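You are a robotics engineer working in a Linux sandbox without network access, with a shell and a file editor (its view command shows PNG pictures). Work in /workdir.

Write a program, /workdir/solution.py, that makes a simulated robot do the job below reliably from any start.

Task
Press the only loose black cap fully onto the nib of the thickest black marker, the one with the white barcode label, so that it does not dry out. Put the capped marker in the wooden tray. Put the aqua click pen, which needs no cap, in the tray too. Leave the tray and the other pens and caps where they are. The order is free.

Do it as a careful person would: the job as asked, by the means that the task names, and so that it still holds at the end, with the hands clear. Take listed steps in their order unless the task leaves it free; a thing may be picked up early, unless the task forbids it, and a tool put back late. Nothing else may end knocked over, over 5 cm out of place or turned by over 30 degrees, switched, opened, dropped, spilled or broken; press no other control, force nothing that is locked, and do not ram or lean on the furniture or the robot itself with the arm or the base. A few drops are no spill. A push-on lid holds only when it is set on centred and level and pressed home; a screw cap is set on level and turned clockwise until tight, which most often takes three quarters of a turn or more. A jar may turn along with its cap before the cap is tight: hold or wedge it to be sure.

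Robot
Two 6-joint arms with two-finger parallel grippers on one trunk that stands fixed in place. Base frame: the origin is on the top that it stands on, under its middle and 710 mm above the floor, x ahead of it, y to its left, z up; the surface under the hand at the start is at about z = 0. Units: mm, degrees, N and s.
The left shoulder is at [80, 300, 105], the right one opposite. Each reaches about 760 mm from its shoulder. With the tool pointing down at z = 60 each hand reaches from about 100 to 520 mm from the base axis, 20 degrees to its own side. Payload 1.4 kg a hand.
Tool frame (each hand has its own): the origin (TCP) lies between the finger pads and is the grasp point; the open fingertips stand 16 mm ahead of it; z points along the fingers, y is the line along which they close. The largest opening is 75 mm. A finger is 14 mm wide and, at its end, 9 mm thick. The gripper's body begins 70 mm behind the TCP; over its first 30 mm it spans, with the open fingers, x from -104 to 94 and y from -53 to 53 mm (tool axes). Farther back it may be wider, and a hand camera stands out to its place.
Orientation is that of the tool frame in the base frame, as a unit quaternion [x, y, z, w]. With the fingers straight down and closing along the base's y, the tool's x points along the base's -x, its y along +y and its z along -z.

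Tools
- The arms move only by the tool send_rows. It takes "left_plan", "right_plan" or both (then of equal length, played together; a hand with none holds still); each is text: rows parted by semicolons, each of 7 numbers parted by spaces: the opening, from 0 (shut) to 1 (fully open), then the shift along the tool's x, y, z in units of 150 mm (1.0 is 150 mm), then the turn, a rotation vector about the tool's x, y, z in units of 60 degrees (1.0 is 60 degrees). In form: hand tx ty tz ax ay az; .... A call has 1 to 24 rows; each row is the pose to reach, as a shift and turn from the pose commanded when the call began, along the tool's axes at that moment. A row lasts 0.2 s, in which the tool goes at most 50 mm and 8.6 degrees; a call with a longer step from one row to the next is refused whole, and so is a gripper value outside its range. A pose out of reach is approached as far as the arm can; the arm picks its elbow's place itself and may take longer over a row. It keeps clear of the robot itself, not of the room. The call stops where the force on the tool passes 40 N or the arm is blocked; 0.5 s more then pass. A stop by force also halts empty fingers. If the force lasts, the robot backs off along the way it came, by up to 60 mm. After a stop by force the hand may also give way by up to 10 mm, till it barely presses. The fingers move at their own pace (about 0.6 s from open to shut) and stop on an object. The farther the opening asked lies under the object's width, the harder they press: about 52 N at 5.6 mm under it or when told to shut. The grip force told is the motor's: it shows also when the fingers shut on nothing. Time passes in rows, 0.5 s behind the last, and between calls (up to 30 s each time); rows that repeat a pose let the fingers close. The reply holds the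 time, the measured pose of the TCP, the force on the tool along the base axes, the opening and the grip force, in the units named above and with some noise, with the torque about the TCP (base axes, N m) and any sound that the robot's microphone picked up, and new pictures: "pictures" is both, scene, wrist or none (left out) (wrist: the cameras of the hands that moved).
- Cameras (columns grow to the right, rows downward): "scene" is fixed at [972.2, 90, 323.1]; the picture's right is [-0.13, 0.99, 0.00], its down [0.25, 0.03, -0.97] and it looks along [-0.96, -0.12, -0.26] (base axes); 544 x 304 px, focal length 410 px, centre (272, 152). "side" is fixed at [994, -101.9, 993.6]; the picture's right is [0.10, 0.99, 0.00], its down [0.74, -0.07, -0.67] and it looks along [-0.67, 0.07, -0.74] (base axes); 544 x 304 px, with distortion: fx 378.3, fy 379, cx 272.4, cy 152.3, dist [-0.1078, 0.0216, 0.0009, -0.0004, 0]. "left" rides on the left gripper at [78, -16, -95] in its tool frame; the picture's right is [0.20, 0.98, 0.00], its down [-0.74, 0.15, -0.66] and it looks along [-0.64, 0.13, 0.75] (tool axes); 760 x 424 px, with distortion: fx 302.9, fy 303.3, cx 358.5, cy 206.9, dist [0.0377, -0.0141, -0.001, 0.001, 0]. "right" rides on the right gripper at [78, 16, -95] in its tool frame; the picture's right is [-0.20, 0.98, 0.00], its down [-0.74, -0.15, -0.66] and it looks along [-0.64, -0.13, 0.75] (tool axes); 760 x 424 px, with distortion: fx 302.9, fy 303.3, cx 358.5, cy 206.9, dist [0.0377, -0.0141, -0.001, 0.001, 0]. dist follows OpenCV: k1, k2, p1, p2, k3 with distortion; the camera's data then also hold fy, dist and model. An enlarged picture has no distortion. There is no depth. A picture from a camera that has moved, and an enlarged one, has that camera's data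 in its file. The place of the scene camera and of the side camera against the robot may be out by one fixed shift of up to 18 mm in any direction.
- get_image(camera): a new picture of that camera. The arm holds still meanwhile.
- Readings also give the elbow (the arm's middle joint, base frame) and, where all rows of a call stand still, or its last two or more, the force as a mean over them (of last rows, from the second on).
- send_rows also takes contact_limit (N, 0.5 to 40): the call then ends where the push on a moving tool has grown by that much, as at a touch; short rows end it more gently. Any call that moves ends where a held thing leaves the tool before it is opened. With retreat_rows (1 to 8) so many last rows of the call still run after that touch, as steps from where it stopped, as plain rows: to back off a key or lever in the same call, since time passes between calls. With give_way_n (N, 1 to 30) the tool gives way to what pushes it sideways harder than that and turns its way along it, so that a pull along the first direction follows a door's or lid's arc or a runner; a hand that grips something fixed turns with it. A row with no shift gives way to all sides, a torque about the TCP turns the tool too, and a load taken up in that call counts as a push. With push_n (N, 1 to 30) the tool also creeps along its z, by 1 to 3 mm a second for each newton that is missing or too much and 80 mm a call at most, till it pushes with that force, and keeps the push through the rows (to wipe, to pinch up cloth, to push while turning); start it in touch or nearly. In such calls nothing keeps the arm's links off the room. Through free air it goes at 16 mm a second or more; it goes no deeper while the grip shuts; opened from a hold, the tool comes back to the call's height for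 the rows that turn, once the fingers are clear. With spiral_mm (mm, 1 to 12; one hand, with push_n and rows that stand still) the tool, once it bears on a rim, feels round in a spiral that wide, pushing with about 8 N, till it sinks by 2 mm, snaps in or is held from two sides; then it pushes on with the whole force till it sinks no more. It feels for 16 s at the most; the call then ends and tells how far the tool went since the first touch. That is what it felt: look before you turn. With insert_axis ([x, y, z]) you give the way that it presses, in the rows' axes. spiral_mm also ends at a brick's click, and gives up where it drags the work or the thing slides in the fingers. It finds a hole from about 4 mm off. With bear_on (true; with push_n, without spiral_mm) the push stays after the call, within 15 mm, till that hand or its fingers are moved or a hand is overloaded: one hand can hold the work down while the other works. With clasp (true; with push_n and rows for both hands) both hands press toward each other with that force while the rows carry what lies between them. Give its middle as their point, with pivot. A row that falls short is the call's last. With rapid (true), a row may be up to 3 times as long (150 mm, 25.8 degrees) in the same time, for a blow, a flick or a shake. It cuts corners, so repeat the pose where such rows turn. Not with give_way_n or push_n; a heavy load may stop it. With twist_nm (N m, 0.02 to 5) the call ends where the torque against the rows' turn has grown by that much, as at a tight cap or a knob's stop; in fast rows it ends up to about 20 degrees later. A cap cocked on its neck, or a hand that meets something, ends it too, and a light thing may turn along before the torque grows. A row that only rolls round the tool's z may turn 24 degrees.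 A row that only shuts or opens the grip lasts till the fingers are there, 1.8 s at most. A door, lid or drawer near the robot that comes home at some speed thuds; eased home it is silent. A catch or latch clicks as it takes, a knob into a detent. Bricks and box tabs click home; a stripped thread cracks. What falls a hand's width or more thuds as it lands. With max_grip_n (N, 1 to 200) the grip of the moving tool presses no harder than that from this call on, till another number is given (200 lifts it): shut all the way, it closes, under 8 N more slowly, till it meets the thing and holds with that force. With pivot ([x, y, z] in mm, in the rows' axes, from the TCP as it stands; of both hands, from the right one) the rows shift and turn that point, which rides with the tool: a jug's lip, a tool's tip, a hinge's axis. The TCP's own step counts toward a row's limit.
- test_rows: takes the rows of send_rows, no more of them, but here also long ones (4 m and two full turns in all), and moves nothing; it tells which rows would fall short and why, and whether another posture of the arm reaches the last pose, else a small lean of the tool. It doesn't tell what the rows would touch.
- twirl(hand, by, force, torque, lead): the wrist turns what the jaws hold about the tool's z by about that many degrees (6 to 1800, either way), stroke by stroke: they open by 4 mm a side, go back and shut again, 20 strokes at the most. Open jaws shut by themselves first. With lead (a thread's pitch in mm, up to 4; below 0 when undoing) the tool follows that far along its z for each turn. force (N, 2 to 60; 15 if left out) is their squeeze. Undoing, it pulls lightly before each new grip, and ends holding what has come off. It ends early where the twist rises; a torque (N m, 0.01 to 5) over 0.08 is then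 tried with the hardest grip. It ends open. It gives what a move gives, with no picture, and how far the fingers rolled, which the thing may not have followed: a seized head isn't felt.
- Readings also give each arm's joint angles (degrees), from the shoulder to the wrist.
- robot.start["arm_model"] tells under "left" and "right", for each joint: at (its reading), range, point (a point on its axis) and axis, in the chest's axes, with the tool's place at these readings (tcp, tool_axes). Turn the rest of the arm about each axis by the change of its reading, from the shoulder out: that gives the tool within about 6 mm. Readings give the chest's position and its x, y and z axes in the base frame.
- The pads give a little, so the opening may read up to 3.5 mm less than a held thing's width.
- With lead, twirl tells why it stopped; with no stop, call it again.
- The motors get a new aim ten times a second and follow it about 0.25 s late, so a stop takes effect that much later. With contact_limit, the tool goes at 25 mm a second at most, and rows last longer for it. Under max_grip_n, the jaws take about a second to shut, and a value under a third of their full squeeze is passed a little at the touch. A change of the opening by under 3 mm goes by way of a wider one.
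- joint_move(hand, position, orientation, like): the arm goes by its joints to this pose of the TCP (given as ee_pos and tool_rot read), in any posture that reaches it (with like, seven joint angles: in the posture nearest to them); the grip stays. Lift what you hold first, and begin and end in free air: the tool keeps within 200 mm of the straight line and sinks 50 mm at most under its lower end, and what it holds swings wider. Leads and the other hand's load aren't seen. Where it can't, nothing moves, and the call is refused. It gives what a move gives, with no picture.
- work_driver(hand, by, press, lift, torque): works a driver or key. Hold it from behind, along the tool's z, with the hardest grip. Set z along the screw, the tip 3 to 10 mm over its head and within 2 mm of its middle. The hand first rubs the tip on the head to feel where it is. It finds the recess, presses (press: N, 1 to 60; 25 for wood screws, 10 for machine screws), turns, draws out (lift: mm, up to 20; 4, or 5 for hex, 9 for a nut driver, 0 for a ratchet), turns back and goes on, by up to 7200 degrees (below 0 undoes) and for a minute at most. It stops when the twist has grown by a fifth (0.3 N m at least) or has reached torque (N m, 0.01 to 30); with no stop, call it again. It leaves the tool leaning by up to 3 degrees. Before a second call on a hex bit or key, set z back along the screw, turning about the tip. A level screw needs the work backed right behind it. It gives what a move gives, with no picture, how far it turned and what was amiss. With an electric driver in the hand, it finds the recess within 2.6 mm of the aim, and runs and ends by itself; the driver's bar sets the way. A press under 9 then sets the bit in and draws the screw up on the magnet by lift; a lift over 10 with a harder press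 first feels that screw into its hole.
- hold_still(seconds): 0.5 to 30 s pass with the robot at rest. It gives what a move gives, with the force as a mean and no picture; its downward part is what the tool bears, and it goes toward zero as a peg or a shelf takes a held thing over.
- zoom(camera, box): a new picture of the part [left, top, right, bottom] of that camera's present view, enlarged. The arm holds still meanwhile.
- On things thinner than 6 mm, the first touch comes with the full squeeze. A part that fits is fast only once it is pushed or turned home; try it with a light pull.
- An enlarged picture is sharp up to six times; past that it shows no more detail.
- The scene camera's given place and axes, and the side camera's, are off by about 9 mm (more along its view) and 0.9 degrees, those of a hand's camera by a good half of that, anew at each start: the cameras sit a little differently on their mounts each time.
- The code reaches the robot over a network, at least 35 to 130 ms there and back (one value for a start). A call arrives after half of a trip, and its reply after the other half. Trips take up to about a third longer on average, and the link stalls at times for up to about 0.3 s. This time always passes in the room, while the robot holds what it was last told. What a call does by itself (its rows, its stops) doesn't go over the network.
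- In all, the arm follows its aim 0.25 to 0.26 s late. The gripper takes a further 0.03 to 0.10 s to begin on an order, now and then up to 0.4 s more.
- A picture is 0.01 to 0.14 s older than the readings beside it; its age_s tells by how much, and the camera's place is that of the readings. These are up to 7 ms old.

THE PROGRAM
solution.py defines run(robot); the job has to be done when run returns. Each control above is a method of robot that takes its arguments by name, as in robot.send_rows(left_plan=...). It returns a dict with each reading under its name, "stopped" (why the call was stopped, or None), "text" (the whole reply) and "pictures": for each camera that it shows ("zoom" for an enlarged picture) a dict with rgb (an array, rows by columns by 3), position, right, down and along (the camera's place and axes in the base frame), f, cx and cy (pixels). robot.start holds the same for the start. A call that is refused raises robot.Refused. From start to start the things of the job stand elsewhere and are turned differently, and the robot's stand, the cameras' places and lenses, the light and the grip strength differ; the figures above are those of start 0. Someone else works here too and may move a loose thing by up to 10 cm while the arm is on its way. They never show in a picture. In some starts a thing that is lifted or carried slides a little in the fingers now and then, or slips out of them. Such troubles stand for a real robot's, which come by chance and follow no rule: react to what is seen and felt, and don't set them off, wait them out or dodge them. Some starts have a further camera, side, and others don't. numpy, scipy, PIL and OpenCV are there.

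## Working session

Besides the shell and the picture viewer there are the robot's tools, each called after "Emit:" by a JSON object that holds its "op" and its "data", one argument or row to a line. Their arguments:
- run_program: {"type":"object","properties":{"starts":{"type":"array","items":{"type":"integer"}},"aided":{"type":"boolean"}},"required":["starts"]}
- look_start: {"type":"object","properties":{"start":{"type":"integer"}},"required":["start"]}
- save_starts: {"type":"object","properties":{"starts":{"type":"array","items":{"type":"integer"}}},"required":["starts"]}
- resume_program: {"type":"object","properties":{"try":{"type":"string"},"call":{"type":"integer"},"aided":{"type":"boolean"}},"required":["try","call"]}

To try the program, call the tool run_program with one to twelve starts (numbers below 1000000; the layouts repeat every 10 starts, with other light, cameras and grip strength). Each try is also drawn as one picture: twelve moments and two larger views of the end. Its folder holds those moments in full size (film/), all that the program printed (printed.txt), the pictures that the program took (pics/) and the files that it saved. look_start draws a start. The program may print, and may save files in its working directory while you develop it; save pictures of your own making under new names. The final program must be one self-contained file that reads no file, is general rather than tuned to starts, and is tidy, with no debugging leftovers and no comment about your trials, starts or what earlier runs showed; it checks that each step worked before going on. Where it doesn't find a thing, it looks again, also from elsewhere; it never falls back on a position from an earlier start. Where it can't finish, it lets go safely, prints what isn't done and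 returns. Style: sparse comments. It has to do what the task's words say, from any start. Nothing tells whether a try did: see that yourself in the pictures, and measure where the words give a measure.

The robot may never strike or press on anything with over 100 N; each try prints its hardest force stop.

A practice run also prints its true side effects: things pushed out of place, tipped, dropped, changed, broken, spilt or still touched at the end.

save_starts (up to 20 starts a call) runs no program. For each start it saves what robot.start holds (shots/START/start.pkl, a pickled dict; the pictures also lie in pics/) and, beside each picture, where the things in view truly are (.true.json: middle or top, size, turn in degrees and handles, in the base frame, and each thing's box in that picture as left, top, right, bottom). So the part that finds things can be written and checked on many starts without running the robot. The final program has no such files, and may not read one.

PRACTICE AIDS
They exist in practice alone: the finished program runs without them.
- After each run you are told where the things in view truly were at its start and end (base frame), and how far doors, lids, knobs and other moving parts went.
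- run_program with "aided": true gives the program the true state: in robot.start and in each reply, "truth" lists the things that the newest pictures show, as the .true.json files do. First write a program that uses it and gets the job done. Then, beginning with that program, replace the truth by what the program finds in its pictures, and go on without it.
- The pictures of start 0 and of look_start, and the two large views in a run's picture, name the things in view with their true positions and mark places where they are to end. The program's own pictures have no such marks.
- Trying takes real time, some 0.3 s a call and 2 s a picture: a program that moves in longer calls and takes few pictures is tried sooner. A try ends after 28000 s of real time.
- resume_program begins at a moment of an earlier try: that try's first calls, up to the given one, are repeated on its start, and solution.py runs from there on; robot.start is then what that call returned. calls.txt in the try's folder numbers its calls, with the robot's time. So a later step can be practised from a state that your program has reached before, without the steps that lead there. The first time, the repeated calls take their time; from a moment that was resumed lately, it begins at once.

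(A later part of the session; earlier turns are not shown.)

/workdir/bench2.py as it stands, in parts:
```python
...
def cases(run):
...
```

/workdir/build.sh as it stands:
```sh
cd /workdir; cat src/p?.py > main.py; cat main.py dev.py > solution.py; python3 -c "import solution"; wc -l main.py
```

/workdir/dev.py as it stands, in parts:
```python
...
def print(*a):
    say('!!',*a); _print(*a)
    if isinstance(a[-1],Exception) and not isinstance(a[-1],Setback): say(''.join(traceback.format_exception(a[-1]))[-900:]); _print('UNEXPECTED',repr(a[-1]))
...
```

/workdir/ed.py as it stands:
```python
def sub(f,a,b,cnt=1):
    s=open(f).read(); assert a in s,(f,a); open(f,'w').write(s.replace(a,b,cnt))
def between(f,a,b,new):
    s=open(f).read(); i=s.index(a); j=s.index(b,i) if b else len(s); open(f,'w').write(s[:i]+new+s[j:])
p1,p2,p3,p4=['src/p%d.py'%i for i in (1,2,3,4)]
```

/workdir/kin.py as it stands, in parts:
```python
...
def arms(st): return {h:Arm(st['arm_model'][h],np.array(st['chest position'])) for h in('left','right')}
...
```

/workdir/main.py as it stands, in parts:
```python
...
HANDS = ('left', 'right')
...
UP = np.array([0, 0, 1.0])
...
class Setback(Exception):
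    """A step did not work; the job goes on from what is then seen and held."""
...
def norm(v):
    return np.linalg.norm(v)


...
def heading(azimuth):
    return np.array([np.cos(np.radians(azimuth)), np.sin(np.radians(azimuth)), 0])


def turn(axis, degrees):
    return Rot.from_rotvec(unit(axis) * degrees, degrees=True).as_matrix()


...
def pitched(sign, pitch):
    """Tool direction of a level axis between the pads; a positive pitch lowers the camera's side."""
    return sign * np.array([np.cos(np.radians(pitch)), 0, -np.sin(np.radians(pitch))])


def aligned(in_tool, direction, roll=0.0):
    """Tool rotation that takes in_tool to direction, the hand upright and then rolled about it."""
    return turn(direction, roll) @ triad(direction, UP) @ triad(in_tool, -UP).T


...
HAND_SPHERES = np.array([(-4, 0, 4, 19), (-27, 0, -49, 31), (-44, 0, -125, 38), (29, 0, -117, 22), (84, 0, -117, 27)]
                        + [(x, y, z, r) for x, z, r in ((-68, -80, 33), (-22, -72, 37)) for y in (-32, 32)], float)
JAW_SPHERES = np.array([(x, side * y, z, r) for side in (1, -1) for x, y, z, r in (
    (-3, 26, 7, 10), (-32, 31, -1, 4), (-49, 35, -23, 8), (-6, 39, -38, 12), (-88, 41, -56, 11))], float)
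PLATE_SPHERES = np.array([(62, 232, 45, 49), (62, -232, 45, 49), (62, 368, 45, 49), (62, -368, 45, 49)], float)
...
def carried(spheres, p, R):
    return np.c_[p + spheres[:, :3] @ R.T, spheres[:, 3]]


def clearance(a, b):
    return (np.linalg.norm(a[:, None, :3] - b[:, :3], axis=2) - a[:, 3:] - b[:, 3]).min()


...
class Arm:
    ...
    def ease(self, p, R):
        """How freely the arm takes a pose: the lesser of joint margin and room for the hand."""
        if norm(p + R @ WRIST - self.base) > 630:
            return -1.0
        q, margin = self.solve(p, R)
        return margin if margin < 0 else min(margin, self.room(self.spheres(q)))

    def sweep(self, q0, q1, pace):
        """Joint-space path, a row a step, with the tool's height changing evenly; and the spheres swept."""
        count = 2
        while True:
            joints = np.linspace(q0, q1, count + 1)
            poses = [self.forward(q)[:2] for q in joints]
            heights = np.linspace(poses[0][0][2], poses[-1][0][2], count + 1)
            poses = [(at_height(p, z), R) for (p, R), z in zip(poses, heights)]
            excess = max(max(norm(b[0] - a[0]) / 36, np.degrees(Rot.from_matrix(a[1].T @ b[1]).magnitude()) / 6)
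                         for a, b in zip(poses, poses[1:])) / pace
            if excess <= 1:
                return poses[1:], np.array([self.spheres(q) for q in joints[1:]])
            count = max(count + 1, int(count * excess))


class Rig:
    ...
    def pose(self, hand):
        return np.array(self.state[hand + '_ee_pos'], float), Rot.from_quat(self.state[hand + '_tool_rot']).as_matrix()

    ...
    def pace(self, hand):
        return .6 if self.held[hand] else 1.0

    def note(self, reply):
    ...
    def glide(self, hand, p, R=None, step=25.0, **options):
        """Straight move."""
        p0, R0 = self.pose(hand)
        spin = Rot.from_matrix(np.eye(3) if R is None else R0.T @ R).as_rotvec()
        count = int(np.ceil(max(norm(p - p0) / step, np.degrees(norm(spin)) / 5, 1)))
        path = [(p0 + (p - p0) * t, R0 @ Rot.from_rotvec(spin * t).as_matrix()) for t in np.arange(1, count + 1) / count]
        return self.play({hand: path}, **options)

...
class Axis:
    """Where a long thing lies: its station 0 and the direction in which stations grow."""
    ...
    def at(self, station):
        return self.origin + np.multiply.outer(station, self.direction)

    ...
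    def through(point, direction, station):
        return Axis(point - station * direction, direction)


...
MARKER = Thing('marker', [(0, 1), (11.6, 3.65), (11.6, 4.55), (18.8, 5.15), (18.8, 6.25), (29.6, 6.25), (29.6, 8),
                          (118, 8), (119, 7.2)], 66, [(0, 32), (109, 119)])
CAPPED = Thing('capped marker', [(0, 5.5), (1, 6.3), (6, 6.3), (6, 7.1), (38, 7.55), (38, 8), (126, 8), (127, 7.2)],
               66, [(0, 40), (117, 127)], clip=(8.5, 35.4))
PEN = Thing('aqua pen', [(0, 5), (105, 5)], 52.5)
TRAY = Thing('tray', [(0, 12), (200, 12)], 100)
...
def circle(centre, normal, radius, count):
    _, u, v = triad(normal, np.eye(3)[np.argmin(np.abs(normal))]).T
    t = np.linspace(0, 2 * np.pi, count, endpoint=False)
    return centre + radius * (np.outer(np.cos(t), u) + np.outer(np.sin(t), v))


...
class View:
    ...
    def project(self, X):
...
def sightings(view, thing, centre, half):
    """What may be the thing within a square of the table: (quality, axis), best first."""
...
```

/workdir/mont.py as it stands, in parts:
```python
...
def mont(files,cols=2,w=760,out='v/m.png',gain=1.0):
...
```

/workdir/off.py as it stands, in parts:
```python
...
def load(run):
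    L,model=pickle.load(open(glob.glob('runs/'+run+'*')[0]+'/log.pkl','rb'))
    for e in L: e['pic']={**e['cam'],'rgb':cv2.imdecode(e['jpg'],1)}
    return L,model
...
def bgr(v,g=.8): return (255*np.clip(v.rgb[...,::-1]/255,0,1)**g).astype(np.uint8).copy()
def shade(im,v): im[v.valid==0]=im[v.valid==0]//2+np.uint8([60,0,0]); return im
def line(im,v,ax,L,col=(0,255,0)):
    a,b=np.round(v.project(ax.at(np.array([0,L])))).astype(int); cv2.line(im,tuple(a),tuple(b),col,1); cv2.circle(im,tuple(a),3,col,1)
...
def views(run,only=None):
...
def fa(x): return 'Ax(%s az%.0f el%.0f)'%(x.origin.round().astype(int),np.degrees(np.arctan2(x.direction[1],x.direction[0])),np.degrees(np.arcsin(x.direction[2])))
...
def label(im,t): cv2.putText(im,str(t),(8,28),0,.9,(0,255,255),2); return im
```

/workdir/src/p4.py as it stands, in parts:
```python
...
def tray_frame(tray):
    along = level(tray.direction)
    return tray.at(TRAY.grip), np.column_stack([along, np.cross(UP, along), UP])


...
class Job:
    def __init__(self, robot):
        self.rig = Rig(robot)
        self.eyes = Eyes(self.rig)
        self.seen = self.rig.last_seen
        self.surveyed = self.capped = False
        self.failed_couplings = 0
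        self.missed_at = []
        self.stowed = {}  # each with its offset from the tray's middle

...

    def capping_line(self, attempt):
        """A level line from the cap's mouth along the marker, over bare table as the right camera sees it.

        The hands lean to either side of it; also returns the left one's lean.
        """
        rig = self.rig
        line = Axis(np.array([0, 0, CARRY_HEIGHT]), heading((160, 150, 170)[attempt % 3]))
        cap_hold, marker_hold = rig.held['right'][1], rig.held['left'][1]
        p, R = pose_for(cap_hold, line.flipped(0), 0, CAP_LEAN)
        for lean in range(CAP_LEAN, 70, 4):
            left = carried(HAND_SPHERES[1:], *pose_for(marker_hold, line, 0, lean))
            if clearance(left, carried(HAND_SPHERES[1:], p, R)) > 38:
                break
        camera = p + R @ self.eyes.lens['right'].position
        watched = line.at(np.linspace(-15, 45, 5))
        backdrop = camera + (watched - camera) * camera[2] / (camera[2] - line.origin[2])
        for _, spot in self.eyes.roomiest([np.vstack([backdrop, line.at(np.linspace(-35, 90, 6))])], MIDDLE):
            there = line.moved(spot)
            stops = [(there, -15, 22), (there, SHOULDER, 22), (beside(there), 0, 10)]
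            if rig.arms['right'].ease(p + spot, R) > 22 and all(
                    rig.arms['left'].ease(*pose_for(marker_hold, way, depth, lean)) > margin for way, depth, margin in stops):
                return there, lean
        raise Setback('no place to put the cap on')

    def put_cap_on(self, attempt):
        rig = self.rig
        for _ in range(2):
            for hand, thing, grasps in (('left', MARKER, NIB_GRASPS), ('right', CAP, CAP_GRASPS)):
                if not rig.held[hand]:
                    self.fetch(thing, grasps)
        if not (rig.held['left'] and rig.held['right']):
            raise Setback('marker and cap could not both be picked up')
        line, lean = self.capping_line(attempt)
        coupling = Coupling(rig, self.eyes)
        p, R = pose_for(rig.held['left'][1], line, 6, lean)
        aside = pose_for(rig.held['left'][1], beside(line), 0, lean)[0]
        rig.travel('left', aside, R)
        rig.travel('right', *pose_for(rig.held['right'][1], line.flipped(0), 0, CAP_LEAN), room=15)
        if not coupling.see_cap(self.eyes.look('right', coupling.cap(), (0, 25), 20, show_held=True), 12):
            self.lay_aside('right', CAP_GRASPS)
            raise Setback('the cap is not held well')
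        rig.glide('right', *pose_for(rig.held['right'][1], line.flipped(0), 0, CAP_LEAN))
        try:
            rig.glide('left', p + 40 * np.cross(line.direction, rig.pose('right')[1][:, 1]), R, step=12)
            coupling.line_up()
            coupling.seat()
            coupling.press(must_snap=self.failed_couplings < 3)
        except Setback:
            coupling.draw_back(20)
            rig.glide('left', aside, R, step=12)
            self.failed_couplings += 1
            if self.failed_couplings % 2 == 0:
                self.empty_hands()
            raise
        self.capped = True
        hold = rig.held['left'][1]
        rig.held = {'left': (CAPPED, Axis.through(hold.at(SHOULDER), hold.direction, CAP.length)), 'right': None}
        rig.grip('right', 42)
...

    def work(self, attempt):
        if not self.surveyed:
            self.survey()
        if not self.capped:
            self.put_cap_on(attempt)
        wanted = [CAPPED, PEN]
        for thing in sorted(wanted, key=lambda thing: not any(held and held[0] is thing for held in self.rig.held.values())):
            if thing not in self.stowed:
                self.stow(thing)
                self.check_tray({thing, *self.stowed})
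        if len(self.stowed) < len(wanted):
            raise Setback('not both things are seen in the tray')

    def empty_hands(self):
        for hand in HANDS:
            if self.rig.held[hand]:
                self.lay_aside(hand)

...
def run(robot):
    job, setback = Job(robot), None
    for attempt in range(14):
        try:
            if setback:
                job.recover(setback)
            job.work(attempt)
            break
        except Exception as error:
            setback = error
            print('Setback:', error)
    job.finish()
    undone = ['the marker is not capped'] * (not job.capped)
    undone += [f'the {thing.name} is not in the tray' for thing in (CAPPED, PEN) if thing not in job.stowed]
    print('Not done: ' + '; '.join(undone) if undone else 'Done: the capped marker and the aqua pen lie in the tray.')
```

```bash
cd /workdir && cat mont.py; ls -la runs/035_start69/log.pkl; python3 - <<'E'
from off import *
V=views('035_start69',[37,38,46,47]); ims=[]
for i in (37,38,46,47):
    v=V[i-1]; im=bgr(v,.6)
    for r in (30,50):
        for u in v.project(circle(np.array([60,-300,0.]),UP,r,24)): cv2.circle(im,tuple(np.round(u).astype(int)),1,(0,255,0),-1)
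    ims.append(label(im,i))
mont(ims,2,760)
E
```

```text
import sys,cv2,numpy as np
def mont(files,cols=2,w=760,out='v/m.png',gain=1.0):
    ims=[]
    for f in files:
        im=cv2.imread(f) if isinstance(f,str) else f
        im=cv2.resize(im,(w,int(w*im.shape[0]/im.shape[1])),interpolation=cv2.INTER_AREA if w<im.shape[1] else cv2.INTER_CUBIC)
        if gain!=1: im=(255*(im/255.)**(1/gain)).astype(np.uint8)
        if isinstance(f,str): cv2.putText(im,f.split('/')[-1][:-4]+' '+(f.split('/')[1] if f.count('/')>1 else ''),(4,14),0,.45,(0,255,255),1)
        ims.append(im)
    H=max(i.shape[0] for i in ims)
    ims=[np.pad(i,((0,H-i.shape[0]),(0,0),(0,0))) for i in ims]
    while len(ims)%cols: ims.append(ims[0]*0)
    cv2.imwrite(out,np.vstack([np.hstack(ims[i:i+cols]) for i in range(0,len(ims),cols)]))
if __name__=='__main__': mont(sys.argv[4:],int(sys.argv[1]),int(sys.argv[2]),gain=float(sys.argv[3]))
-rw-r--r-- 1 agent agent 50620255 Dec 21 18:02 runs/035_start69/log.pkl
```

View /workdir/v/m.png

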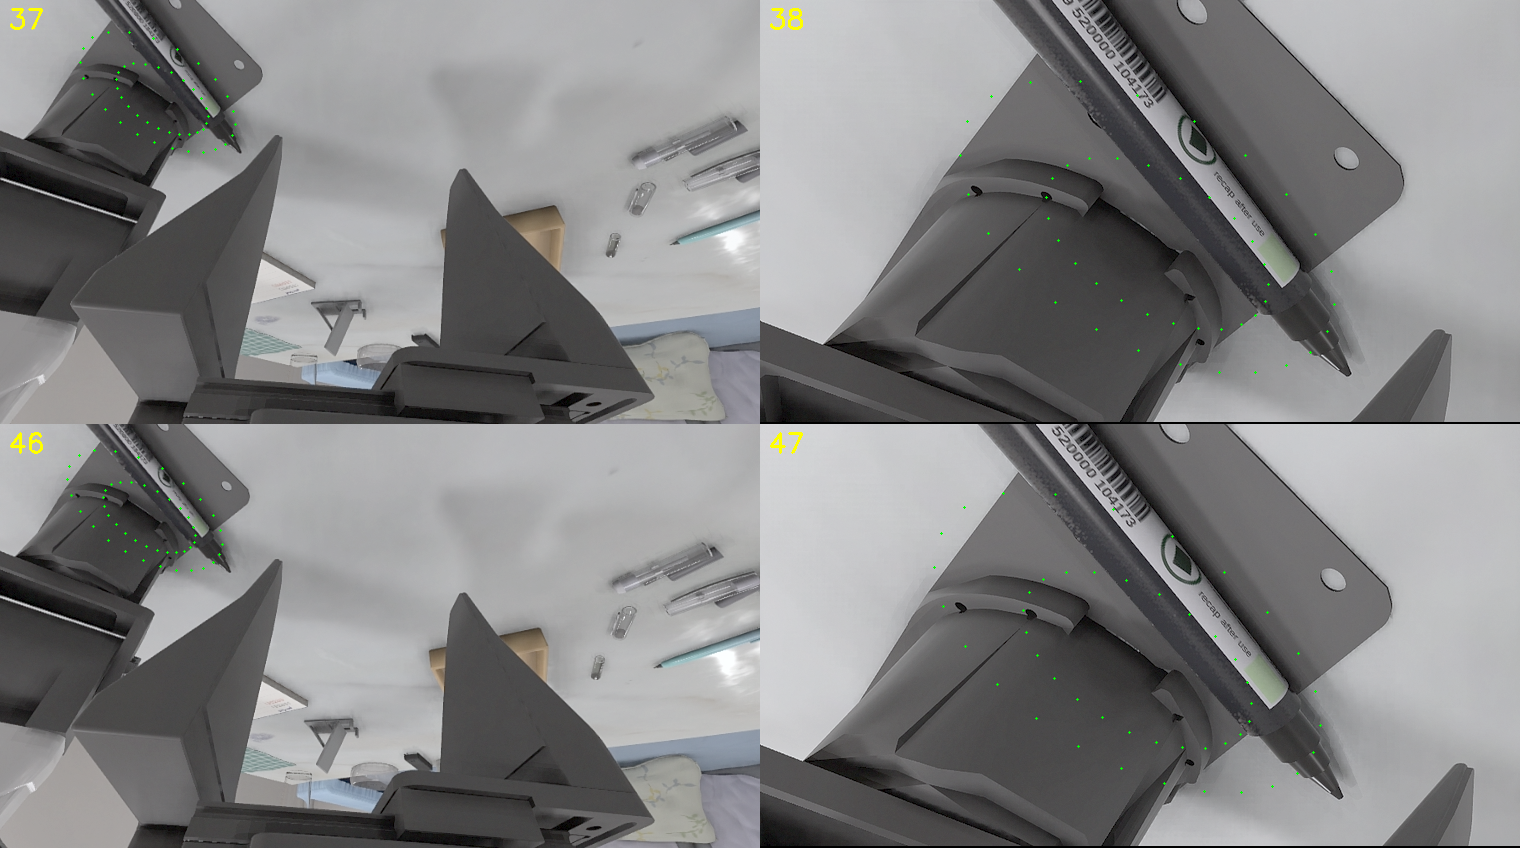

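```bash
cd /workdir && python3 - <<'E'
from ed import *
sub(p1,"""            excess = max(max(norm(b[0] - a[0]) / 36, np.degrees(Rot.from_matrix(a[1].T @ b[1]).magnitude()) / 6)
                         for a, b in zip(poses, poses[1:])) / pace
""","""            steps = [(norm(b[0] - a[0]), np.degrees(Rot.from_matrix(a[1].T @ b[1]).magnitude())) for a, b in zip(poses, poses[1:])]
            excess = np.max(np.divide(steps, pace))
""")
sub(p1,"""        return .6 if self.held[hand] else 1.0
""","""        \"\"\"Millimetres and degrees to a row; slowest with the bare marker, which has no clip to stop it rolling.\"\"\"
        if not self.held[hand]:
            return 36, 6
        return (9 if self.held[hand][0] is MARKER else 20), 3.6
""")
sub(p4,"        self.failed_couplings = 0\n","        self.capping_tries = self.failed_couplings = 0\n")
sub(p4,"    def capping_line(self, attempt):","    def capping_line(self):")
sub(p4,"heading((160, 150, 170)[attempt % 3])","heading((170, 160, 150)[self.capping_tries % 3])")
sub(p4,"    def put_cap_on(self, attempt):\n        rig = self.rig\n","    def put_cap_on(self):\n        rig = self.rig\n        self.capping_tries += 1\n")
sub(p4,"self.capping_line(attempt)","self.capping_line()")
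sub(p4,"[:, 1]), R, step=12)","[:, 1]), R, step=9)")
sub(p4,"rig.glide('left', aside, R, step=12)","rig.glide('left', aside, R, step=9)")
sub(p4,"    def work(self, attempt):","    def work(self):")
sub(p4,"""        if not self.capped:
            self.put_cap_on(attempt)
        wanted = [CAPPED, PEN]
""","""        if not self.capped and self.capping_tries < 9:
            self.put_cap_on()
        if not self.capped:
            self.empty_hands()
        wanted = [CAPPED, PEN] if self.capped else [PEN]
""")
sub(p4,"raise Setback('not both things are seen in the tray')","raise Setback('not all is seen in the tray')")
sub(p4,"    for attempt in range(14):","    for _ in range(16):")
sub(p4,"job.work(attempt)","job.work()")
E
sh build.sh
cat > t46.py <<'E'
from off import *
from multiprocessing import Pool
L,model=load('028_start44')
class R: start={**L[0]['state'],'arm_model':model}
job=Job(R); del L
rng=np.random.default_rng(1); cases=[]
while len(cases)<40:
    side=rng.choice([1,-1]); base=np.array([60,300*side,8.])
    az=rng.uniform(-100,10)*side; d=rng.choice([45,rng.uniform(45,100)]); s=rng.uniform(10,112)
    a=Axis.through(base+d*heading(az),heading(az+rng.choice([90,-90])),s)
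    if a.at(61)[0]>40: cases.append(a)
cases+=[Axis.through(np.array([65,-242,8.]),heading(160),61),Axis.through(np.array([104,240,8.]),heading(90),61)]
def best(a,stations,rolls,yaws,pitches):
    b=(-99,)
    for hand in HANDS:
        arm=job.rig.arms[hand]
        for st,roll,yaw,pitch,sign in product(stations,rolls,yaws,pitches,(1,-1)):
            Rr=aligned(pitched(sign,pitch),turn(UP,yaw)@a.direction,roll)
            p=a.at(st)-Rr@[0,0,8.5]
            H=carried(HAND_SPHERES,p,Rr); J=carried(JAW_SPHERES,p,Rr)
            if min(clearance(H,arm.fixtures),clearance(J,PLATE_SPHERES))<max(b[0],0) or (H[1:,2]-H[1:,3]).min()<0: continue
            e=arm.ease(p,Rr)
            if e>b[0]: b=(e,hand[0],st,roll,yaw,pitch,sign)
            if e>10: return b
    return b
def f(a):
    P=(0,12,-15,24,34)
    return a.at(61)[:2].round(),round(np.degrees(np.arctan2(*a.direction[1::-1]))),[best(a,*x) for x in (((66,36,89,24,103),(0,10,-10,20,-20),(0,),P),((14,114),(0,15,-15,30,-30),(0,),P),((14,114,24,103),(0,15,-15,30,-30),(30,-30,50,-50),P))]
with Pool(2) as pool: res=pool.map(f,cases)
pickle.dump(res,open('t46.pkl','wb'))
for k in range(3): print(k,[sum(max(r[2][j][0] for j in range(k+1))>m for r in res) for m in (0,5,10)],len(res))
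for r in res:
    if r[2][0][0]<3: print(r[0],r[1],[(round(b[0]),*b[1:]) for b in r[2]])
E
time python3 t46.py
```

```text
1538 main.py
0 [np.int64(21), np.int64(20), np.int64(12)] 42
1 [np.int64(27), np.int64(24), np.int64(20)] 42
2 [np.int64(36), np.int64(33), np.int64(27)] 42
[116. 259.] 95 [(-99,), (-99,), (18, 'l', 14, -30, 50, -15, 1)]
[ 83. 261.] 37 [(-99,), (-1, 'l', 114, 30, 0, -15, -1), (3, 'r', 114, 30, -30, -15, -1)]
[108. 303.] 73 [(-99,), (-99,), (9, 'l', 114, -30, -50, -15, -1)]
[  79. -232.] 157 [(-1, 'l', 24, 20, 0, -15, 1), (6, 'l', 14, 30, 0, 0, 1), (16, 'l', 14, 30, 30, -15, 1)]
[104. 310.] -82 [(-99,), (-99,), (-18, 'l', 114, -30, -50, -15, 1)]
[  68. -256.] 172 [(-99,), (5, 'l', 114, 30, 0, -15, -1), (2, 'l', 114, 30, 30, -15, -1)]
[ 111. -265.] 138 [(3, 'r', 24, 20, 0, -15, 1), (18, 'r', 14, 30, 0, -15, 1), (9, 'r', 24, 30, 30, -15, 1)]
[116. 263.] -98 [(-99,), (-99,), (11, 'l', 114, 30, 50, -15, -1)]
[ 105. -285.] -91 [(-99,), (-99,), (-99,)]
[ 94. 255.] 75 [(-99,), (-99,), (-99,)]
[107. 311.] 81 [(-99,), (-99,), (8, 'l', 114, -30, -50, -15, -1)]
[ 77. 257.] -144 [(-99,), (-99,), (-99,)]
[103. 235.] 62 [(-99,), (-1, 'r', 114, 30, 0, -15, -1), (7, 'l', 114, 30, -50, -15, -1)]
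[ 128. -318.] -79 [(-99,), (2, 'r', 114, -30, 0, 0, -1), (12, 'r', 114, 30, 50, -15, -1)]
[ 96. 272.] 63 [(-99,), (-99,), (-99,)]
[  98. -272.] 110 [(-99,), (-99,), (-99,)]
[ 113. -259.] -76 [(-99,), (-17, 'r', 114, -30, 0, 34, 1), (5, 'r', 14, 30, -50, -15, 1)]
[103. 329.] -86 [(-99,), (-99,), (2, 'l', 14, 30, -50, -15, 1)]
[ 105. -288.] -61 [(-99,), (1, 'r', 114, -30, 0, -15, -1), (5, 'r', 114, 30, 50, -15, -1)]
[135. 271.] -101 [(-1, 'l', 24, -20, 0, 34, -1), (9, 'l', 14, -30, 0, -15, 1), (20, 'l', 14, -30, -30, -15, 1)]
[  65. -242.] 160 [(-3, 'r', 103, 10, 0, -15, -1), (8, 'l', 114, 15, 0, -15, -1), (1, 'l', 14, 30, 30, -15, 1)]
[104. 240.] 90 [(-99,), (-30, 'l', 14, -30, 0, -15, 1), (10, 'l', 14, -15, 50, -15, 1)]
real	0m10.822s
user	0m19.496s
sys	0m0.196s
```

```bash
cd /workdir && for r in 035_start62 035_start74 035_start70; do echo == $r; awk '/> stow capped/,/check_tray \[/' runs/$r/trace.txt | grep -v ' match ' | cut -c1-140 | head -24; done
```

```text
== 035_start62
  158 c89  p20  > stow capped marker
  158 c89  p20   > find tray
  160 c92  p21     sightings tray [[1.00 Ax([ 290 -355    9] az107 el-2)]]
  164 c95  p22     sightings tray [[1.00 Ax([ 288 -349    3] az107 el-1)]]
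  164 c95  p22    examine tray Ax([ 288 -349    2] az107 el0)
  164 c95  p22   find  -> Ax([ 288 -349    2] az107 el0)
  164 c95  p22   > lay_aside left ..
  173 c98  p22     glide True z=20.1 F=[-1.3, 1.2, -2.2]
  173 c98  p22    touch_down 3.8 z=20.1 F=[-1.3, 1.2, -2.2]
  174 c99  p22    grip left 28 gap 28.0 f 0
  175 c100 p22   > find capped marker ..
  182 c104 p23     sightings capped marker [[0.90 Ax([ 248 -123    6] az138 el1)]]
  182 c105 p24    examine capped marker Ax([ 245 -119   12] az138 el0)
  182 c105 p24   find  -> Ax([ 245 -119   12] az138 el0)
  182 c105 p24   > find capped marker ..
  187 c107 p25     sightings capped marker [[0.91 Ax([ 245 -122    6] az138 el1)]]
  187 c108 p26    examine capped marker Ax([ 245 -122    9] az138 el0)
  187 c108 p26   find  -> Ax([ 245 -122    9] az138 el0)
  187 c108 p26   > pick capped marker right Ax([-66   0   8] az0 el-0) 0
  193 c111 p27    look_down Ax([ 247 -120    7] az138 el0)
  196 c113 p28    look_down Ax([ 246 -119    7] az138 el0)
  200 c115 p28     glide True z=15.7 F=[-0.6, -0.2, 0.9]
  200 c115 p28    touch_down -0.3 z=15.7 F=[-0.6, -0.2, 0.9]
  201 c116 p28    grip right 0 gap 15.1 f 51
== 035_start74
  154 c92  p23  > stow capped marker
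  154 c92  p23   > find tray
  157 c95  p24     sightings tray [[1.00 Ax([ 289 -384    4] az110 el1)]]
  157 c95  p24    examine tray Ax([ 289 -384    6] az110 el0)
  157 c95  p24   find  -> Ax([ 289 -384    6] az110 el0)
  157 c95  p24   > lay_aside left ..
  166 c98  p24     glide True z=19.0 F=[-0.5, 1.4, 0.4]
  166 c98  p24    touch_down 2.7 z=19.0 F=[-0.5, 1.4, 0.4]
  167 c99  p24    grip left 28 gap 28.1 f 0
  168 c100 p24   > find capped marker ..
  174 c104 p25     sightings capped marker [[0.90 Ax([ 243 -143    7] az138 el0)]]
  174 c105 p26    examine capped marker Ax([ 241 -140   13] az138 el0)
  174 c105 p26   find  -> Ax([ 241 -140   13] az138 el0)
  174 c105 p26   > find capped marker ..
  179 c107 p27     sightings capped marker [[0.91 Ax([ 244 -143    7] az138 el1)]]
  179 c108 p28    examine capped marker Ax([ 242 -141   12] az138 el0)
  179 c108 p28   find  -> Ax([ 242 -141   12] az138 el0)
  179 c108 p28   > pick capped marker right Ax([-66   0   8] az0 el-0) 0
  186 c111 p29    look_down Ax([ 242 -139   11] az138 el0)
  189 c113 p30    look_down Ax([ 242 -138   11] az138 el0)
  193 c115 p30     glide True z=17.3 F=[-1.0, -1.0, 0.2]
  193 c115 p30    touch_down -2.2 z=17.3 F=[-1.0, -1.0, 0.2]
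  194 c116 p30    grip right 0 gap 15.0 f 51
  196 c117 p30   pick  -> True
== 035_start70
  153 c88  p21  > stow capped marker
  153 c88  p21   > find tray
  156 c91  p22     sightings tray [[1.00 Ax([ 244 -315    7] az101 el0)]]
  156 c91  p22    examine tray Ax([ 244 -315    7] az101 el0)
  156 c91  p22   find  -> Ax([ 244 -315    7] az101 el0)
  156 c91  p22   > lay_aside left ..
  165 c95  p22     glide True z=40.3 F=[-1.7, 3.1, -1.3]
  166 c96  p22     glide True z=37.2 F=[-1.3, 1.8, -2.3]
  168 c97  p22     glide True z=26.0 F=[3.6, -4.8, 0.2]
  169 c98  p22     glide True z=27.3 F=[1.9, -1.8, -0.3]
  169 c98  p22    touch_down 11.0 z=27.3 F=[1.9, -1.8, -0.3]
  170 c99  p22    grip left 28 gap 27.7 f 0
  171 c100 p22   > find capped marker ..
  179 c104 p23     sightings capped marker [[0.90 Ax([ 388 -161    2] az122 el3)]]
  179 c105 p24    examine capped marker Ax([ 388 -161    6] az122 el0)
  179 c105 p24   find  -> Ax([ 388 -161    6] az122 el0)
  179 c105 p24   > find capped marker ..
  190 c108 p25     sightings capped marker [[0.98 Ax([ 386 -164   10] az123 el0)]]
  190 c109 p26    examine capped marker Ax([ 386 -164   12] az123 el0)
  190 c109 p26   find  -> Ax([ 386 -164   12] az123 el0)
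  190 c109 p26   > pick capped marker right Ax([-66   0   8] az0 el-0) 0
  197 c112 p27    look_down Ax([ 388 -164    9] az123 el0)
  201 c114 p28    look_down Ax([ 387 -164    9] az123 el0)
  204 c116 p28     glide True z=17.5 F=[-1.0, -0.1, 0.7]
```

```bash
cd /workdir && for r in 035_start62 035_start74; do echo == $r; awk '/> pick capped/,/check_tray \[/' runs/$r/trace.txt | grep -v ' match ' | cut -c1-140 | tail -n +8| head -14; done; cat > t47.py <<'E'
from off import *
run=sys.argv[1]; pics=eval(sys.argv[2]); V=views(run,pics); ims=[]
for i in pics:
    v=V[i-1]; p,R=v.rig.pose(v.hand); im=shade(bgr(v,.7),v)
    found=sightings(v,TRAY,p,140); q,t=found[0]; c,F=tray_frame(t)
    box=np.array([(x,y,z) for x in(-1,1) for y in(-1,1) for z in(-1,1)])*[100,55,12]
    F2=np.column_stack([t.direction,np.cross(UP,t.direction),UP]); P=v.project(c+box@F2.T)
    for a in range(8):
        for b in range(a):
            if bin(a^b).count('1')==1: cv2.line(im,tuple(P[a].astype(int)),tuple(P[b].astype(int)),(0,255,0),1)
    print(i,p,round(q,2),c,fa(t))
    ims.append(label(im,i))
mont(ims,2,700)
E
python3 t47.py 035_start74 "[31,32]"
```

```text
== 035_start62
  205 c120 p29   sightings tray [[1.00 Ax([ 288 -353    5] az107 el-0)]]
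  209 c123 p30   sightings tray [[0.98 Ax([ 286 -343    4] az107 el1)]]
  213 c126 p30    glide True z=19.8 F=[2.4, 0.7, 0.4]
  214 c127 p30    glide True z=19.4 F=[0.2, -1.0, 1.2]
  214 c127 p30   touch_down 4.9 z=19.4 F=[0.2, -1.0, 1.2]
  215 c128 p30   grip right 28 gap 28.2 f 0
  216 c129 p30  > check_tray [capped marker]
== 035_start74
  198 c119 p31   sightings tray [[1.00 Ax([ 289 -389    7] az110 el0)]]
  201 c122 p32   sightings tray [[0.93 Ax([ 290 -383    6] az110 el1)]]
  206 c125 p32    glide True z=21.0 F=[1.1, -2.6, 3.0]
  206 c125 p32   touch_down 3.8 z=21.0 F=[1.1, -2.6, 3.0]
  207 c126 p32   grip right 28 gap 28.0 f 0
  208 c127 p32  > check_tray [capped marker]
31 [ 216.4 -235.7   79.1] 1.0 [ 253.9 -295.7    7.6] Ax([ 289 -389    7] az110 el0)
32 [ 238.1 -300.    48. ] 0.93 [ 255.2 -289.2    8.7] Ax([ 290 -383    6] az110 el1)
```

View /workdir/v/m.png

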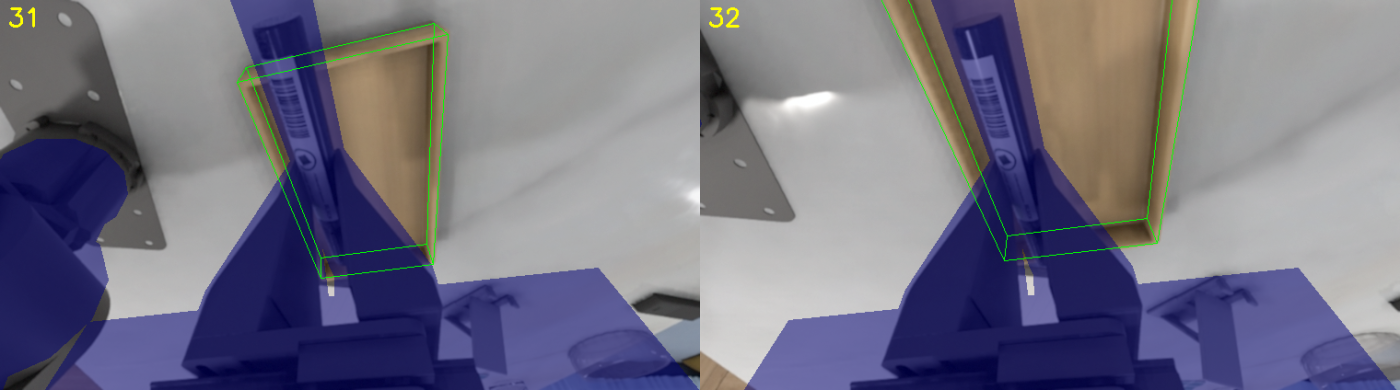

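```bash
cd /workdir && for r in 035_start74 035_start64 035_start62; do echo == $r; grep -E 'sightings tray|grip right 2[0-9]|check_tray \[\[' runs/$r/trace.txt | sed 's/  */ /g' | cut -c1-120; done
```

```text
== 035_start74
 9 c8 p1 sightings tray []
 18 c10 p2 sightings tray []
 27 c13 p3 sightings tray [[1.00 Ax([ 282 -347 -1] az111 el6)]]
 157 c95 p24 sightings tray [[1.00 Ax([ 289 -384 4] az110 el1)]]
 198 c119 p31 sightings tray [[1.00 Ax([ 289 -389 7] az110 el0)]]
 201 c122 p32 sightings tray [[0.93 Ax([ 290 -383 6] az110 el1)]]
 207 c126 p32 grip right 28 gap 28.0 f 0
 214 c130 p33 sightings tray [[1.00 Ax([ 284 -383 5] az110 el1)]]
 217 c133 p34 sightings tray [[1.00 Ax([ 283 -386 7] az110 el1)]]
 217 c133 p34 check_tray [[capped marker [-12.6 -2.8 3.7]]]
 222 c135 p35 sightings tray [[1.00 Ax([ 285 -383 4] az110 el1)]]
 258 c153 p40 sightings tray [[1.00 Ax([ 285 -389 9] az110 el0)]]
 261 c156 p41 sightings tray [[0.93 Ax([ 285 -391 11] az110 el-0)]]
 268 c161 p41 grip right 21 gap 20.7 f 0
 276 c165 p42 sightings tray [[1.00 Ax([ 285 -383 5] az110 el1)]]
 280 c168 p43 sightings tray [[1.00 Ax([ 283 -385 7] az111 el1)]]
 280 c168 p43 check_tray [[capped marker [-34.9 -8.9 3.5]] [aqua pen [14.7 3.8 -4.4]]]
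== 035_start64
 8 c7 p1 sightings tray []
 16 c9 p2 sightings tray []
 25 c12 p3 sightings tray [[0.95 Ax([ 280 -347 2] az110 el5)]]
 145 c92 p22 sightings tray [[1.00 Ax([ 289 -381 4] az111 el1)]]
 185 c116 p29 sightings tray [[0.88 Ax([ 288 -388 6] az110 el-0)]]
 188 c119 p30 sightings tray [[0.93 Ax([ 289 -391 9] az110 el-1)]]
 194 c124 p30 grip right 28 gap 28.0 f 0
 202 c128 p31 sightings tray [[1.00 Ax([ 285 -383 4] az110 el2)]]
 205 c131 p32 sightings tray [[1.00 Ax([ 283 -386 8] az111 el1)]]
 205 c131 p32 check_tray [[capped marker [-15.2 -10.3 3.7]]]
 210 c133 p33 sightings tray [[1.00 Ax([ 285 -383 4] az110 el2)]]
 242 c150 p38 sightings tray [[1.00 Ax([ 285 -391 10] az110 el-1)]]
 245 c153 p39 sightings tray [[0.93 Ax([ 285 -391 13] az110 el-1)]]
 250 c157 p39 grip right 20 gap 20.6 f 0
 258 c161 p40 sightings tray [[1.00 Ax([ 285 -383 4] az110 el2)]]
 262 c164 p41 sightings tray [[1.00 Ax([ 283 -386 8] az111 el1)]]
 262 c164 p41 check_tray [[capped marker [-15.3 -10.3 4.3]] [aqua pen [10.8 6.2 -5.3]]]
== 035_start62
 8 c7 p1 sightings tray [[0.83 Ax([ 288 -289 -8] az109 el8)]]
 17 c9 p2 sightings tray [[0.88 Ax([ 102 -167 26] az8 el-5)]]
 25 c11 p3 sightings tray [[1.00 Ax([ 293 -290 -14] az110 el9)]]
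 160 c92 p21 sightings tray [[1.00 Ax([ 290 -355 9] az107 el-2)]]
 164 c95 p22 sightings tray [[1.00 Ax([ 288 -349 3] az107 el-1)]]
 205 c120 p29 sightings tray [[1.00 Ax([ 288 -353 5] az107 el-0)]]
 209 c123 p30 sightings tray [[0.98 Ax([ 286 -343 4] az107 el1)]]
 215 c128 p30 grip right 28 gap 28.2 f 0
 227 c133 p31 sightings tray [[1.00 Ax([ 283 -351 4] az107 el-0)]]
 229 c136 p32 sightings tray [[1.00 Ax([ 281 -353 9] az107 el-1)]]
 229 c136 p32 check_tray [[capped marker [-23.3 -0. 1.8]]]
 233 c139 p33 sightings tray [[1.00 Ax([ 283 -350 3] az107 el-1)]]
 286 c176 p41 sightings tray [[1.00 Ax([ 282 -350 9] az107 el-1)]]
 289 c179 p42 sightings tray [[1.00 Ax([ 284 -349 14] az107 el-2)]]
 295 c183 p42 grip right 20 gap 20.7 f 0
 301 c187 p43 sightings tray [[1.00 Ax([ 282 -351 3] az107 el-0)]]
 304 c190 p44 sightings tray [[1.00 Ax([ 281 -353 9] az107 el-1)]]
 304 c190 p44 check_tray [[capped marker [-23.2 -0. 2.1]] [aqua pen [11. 4.3 -2.6]]]
```

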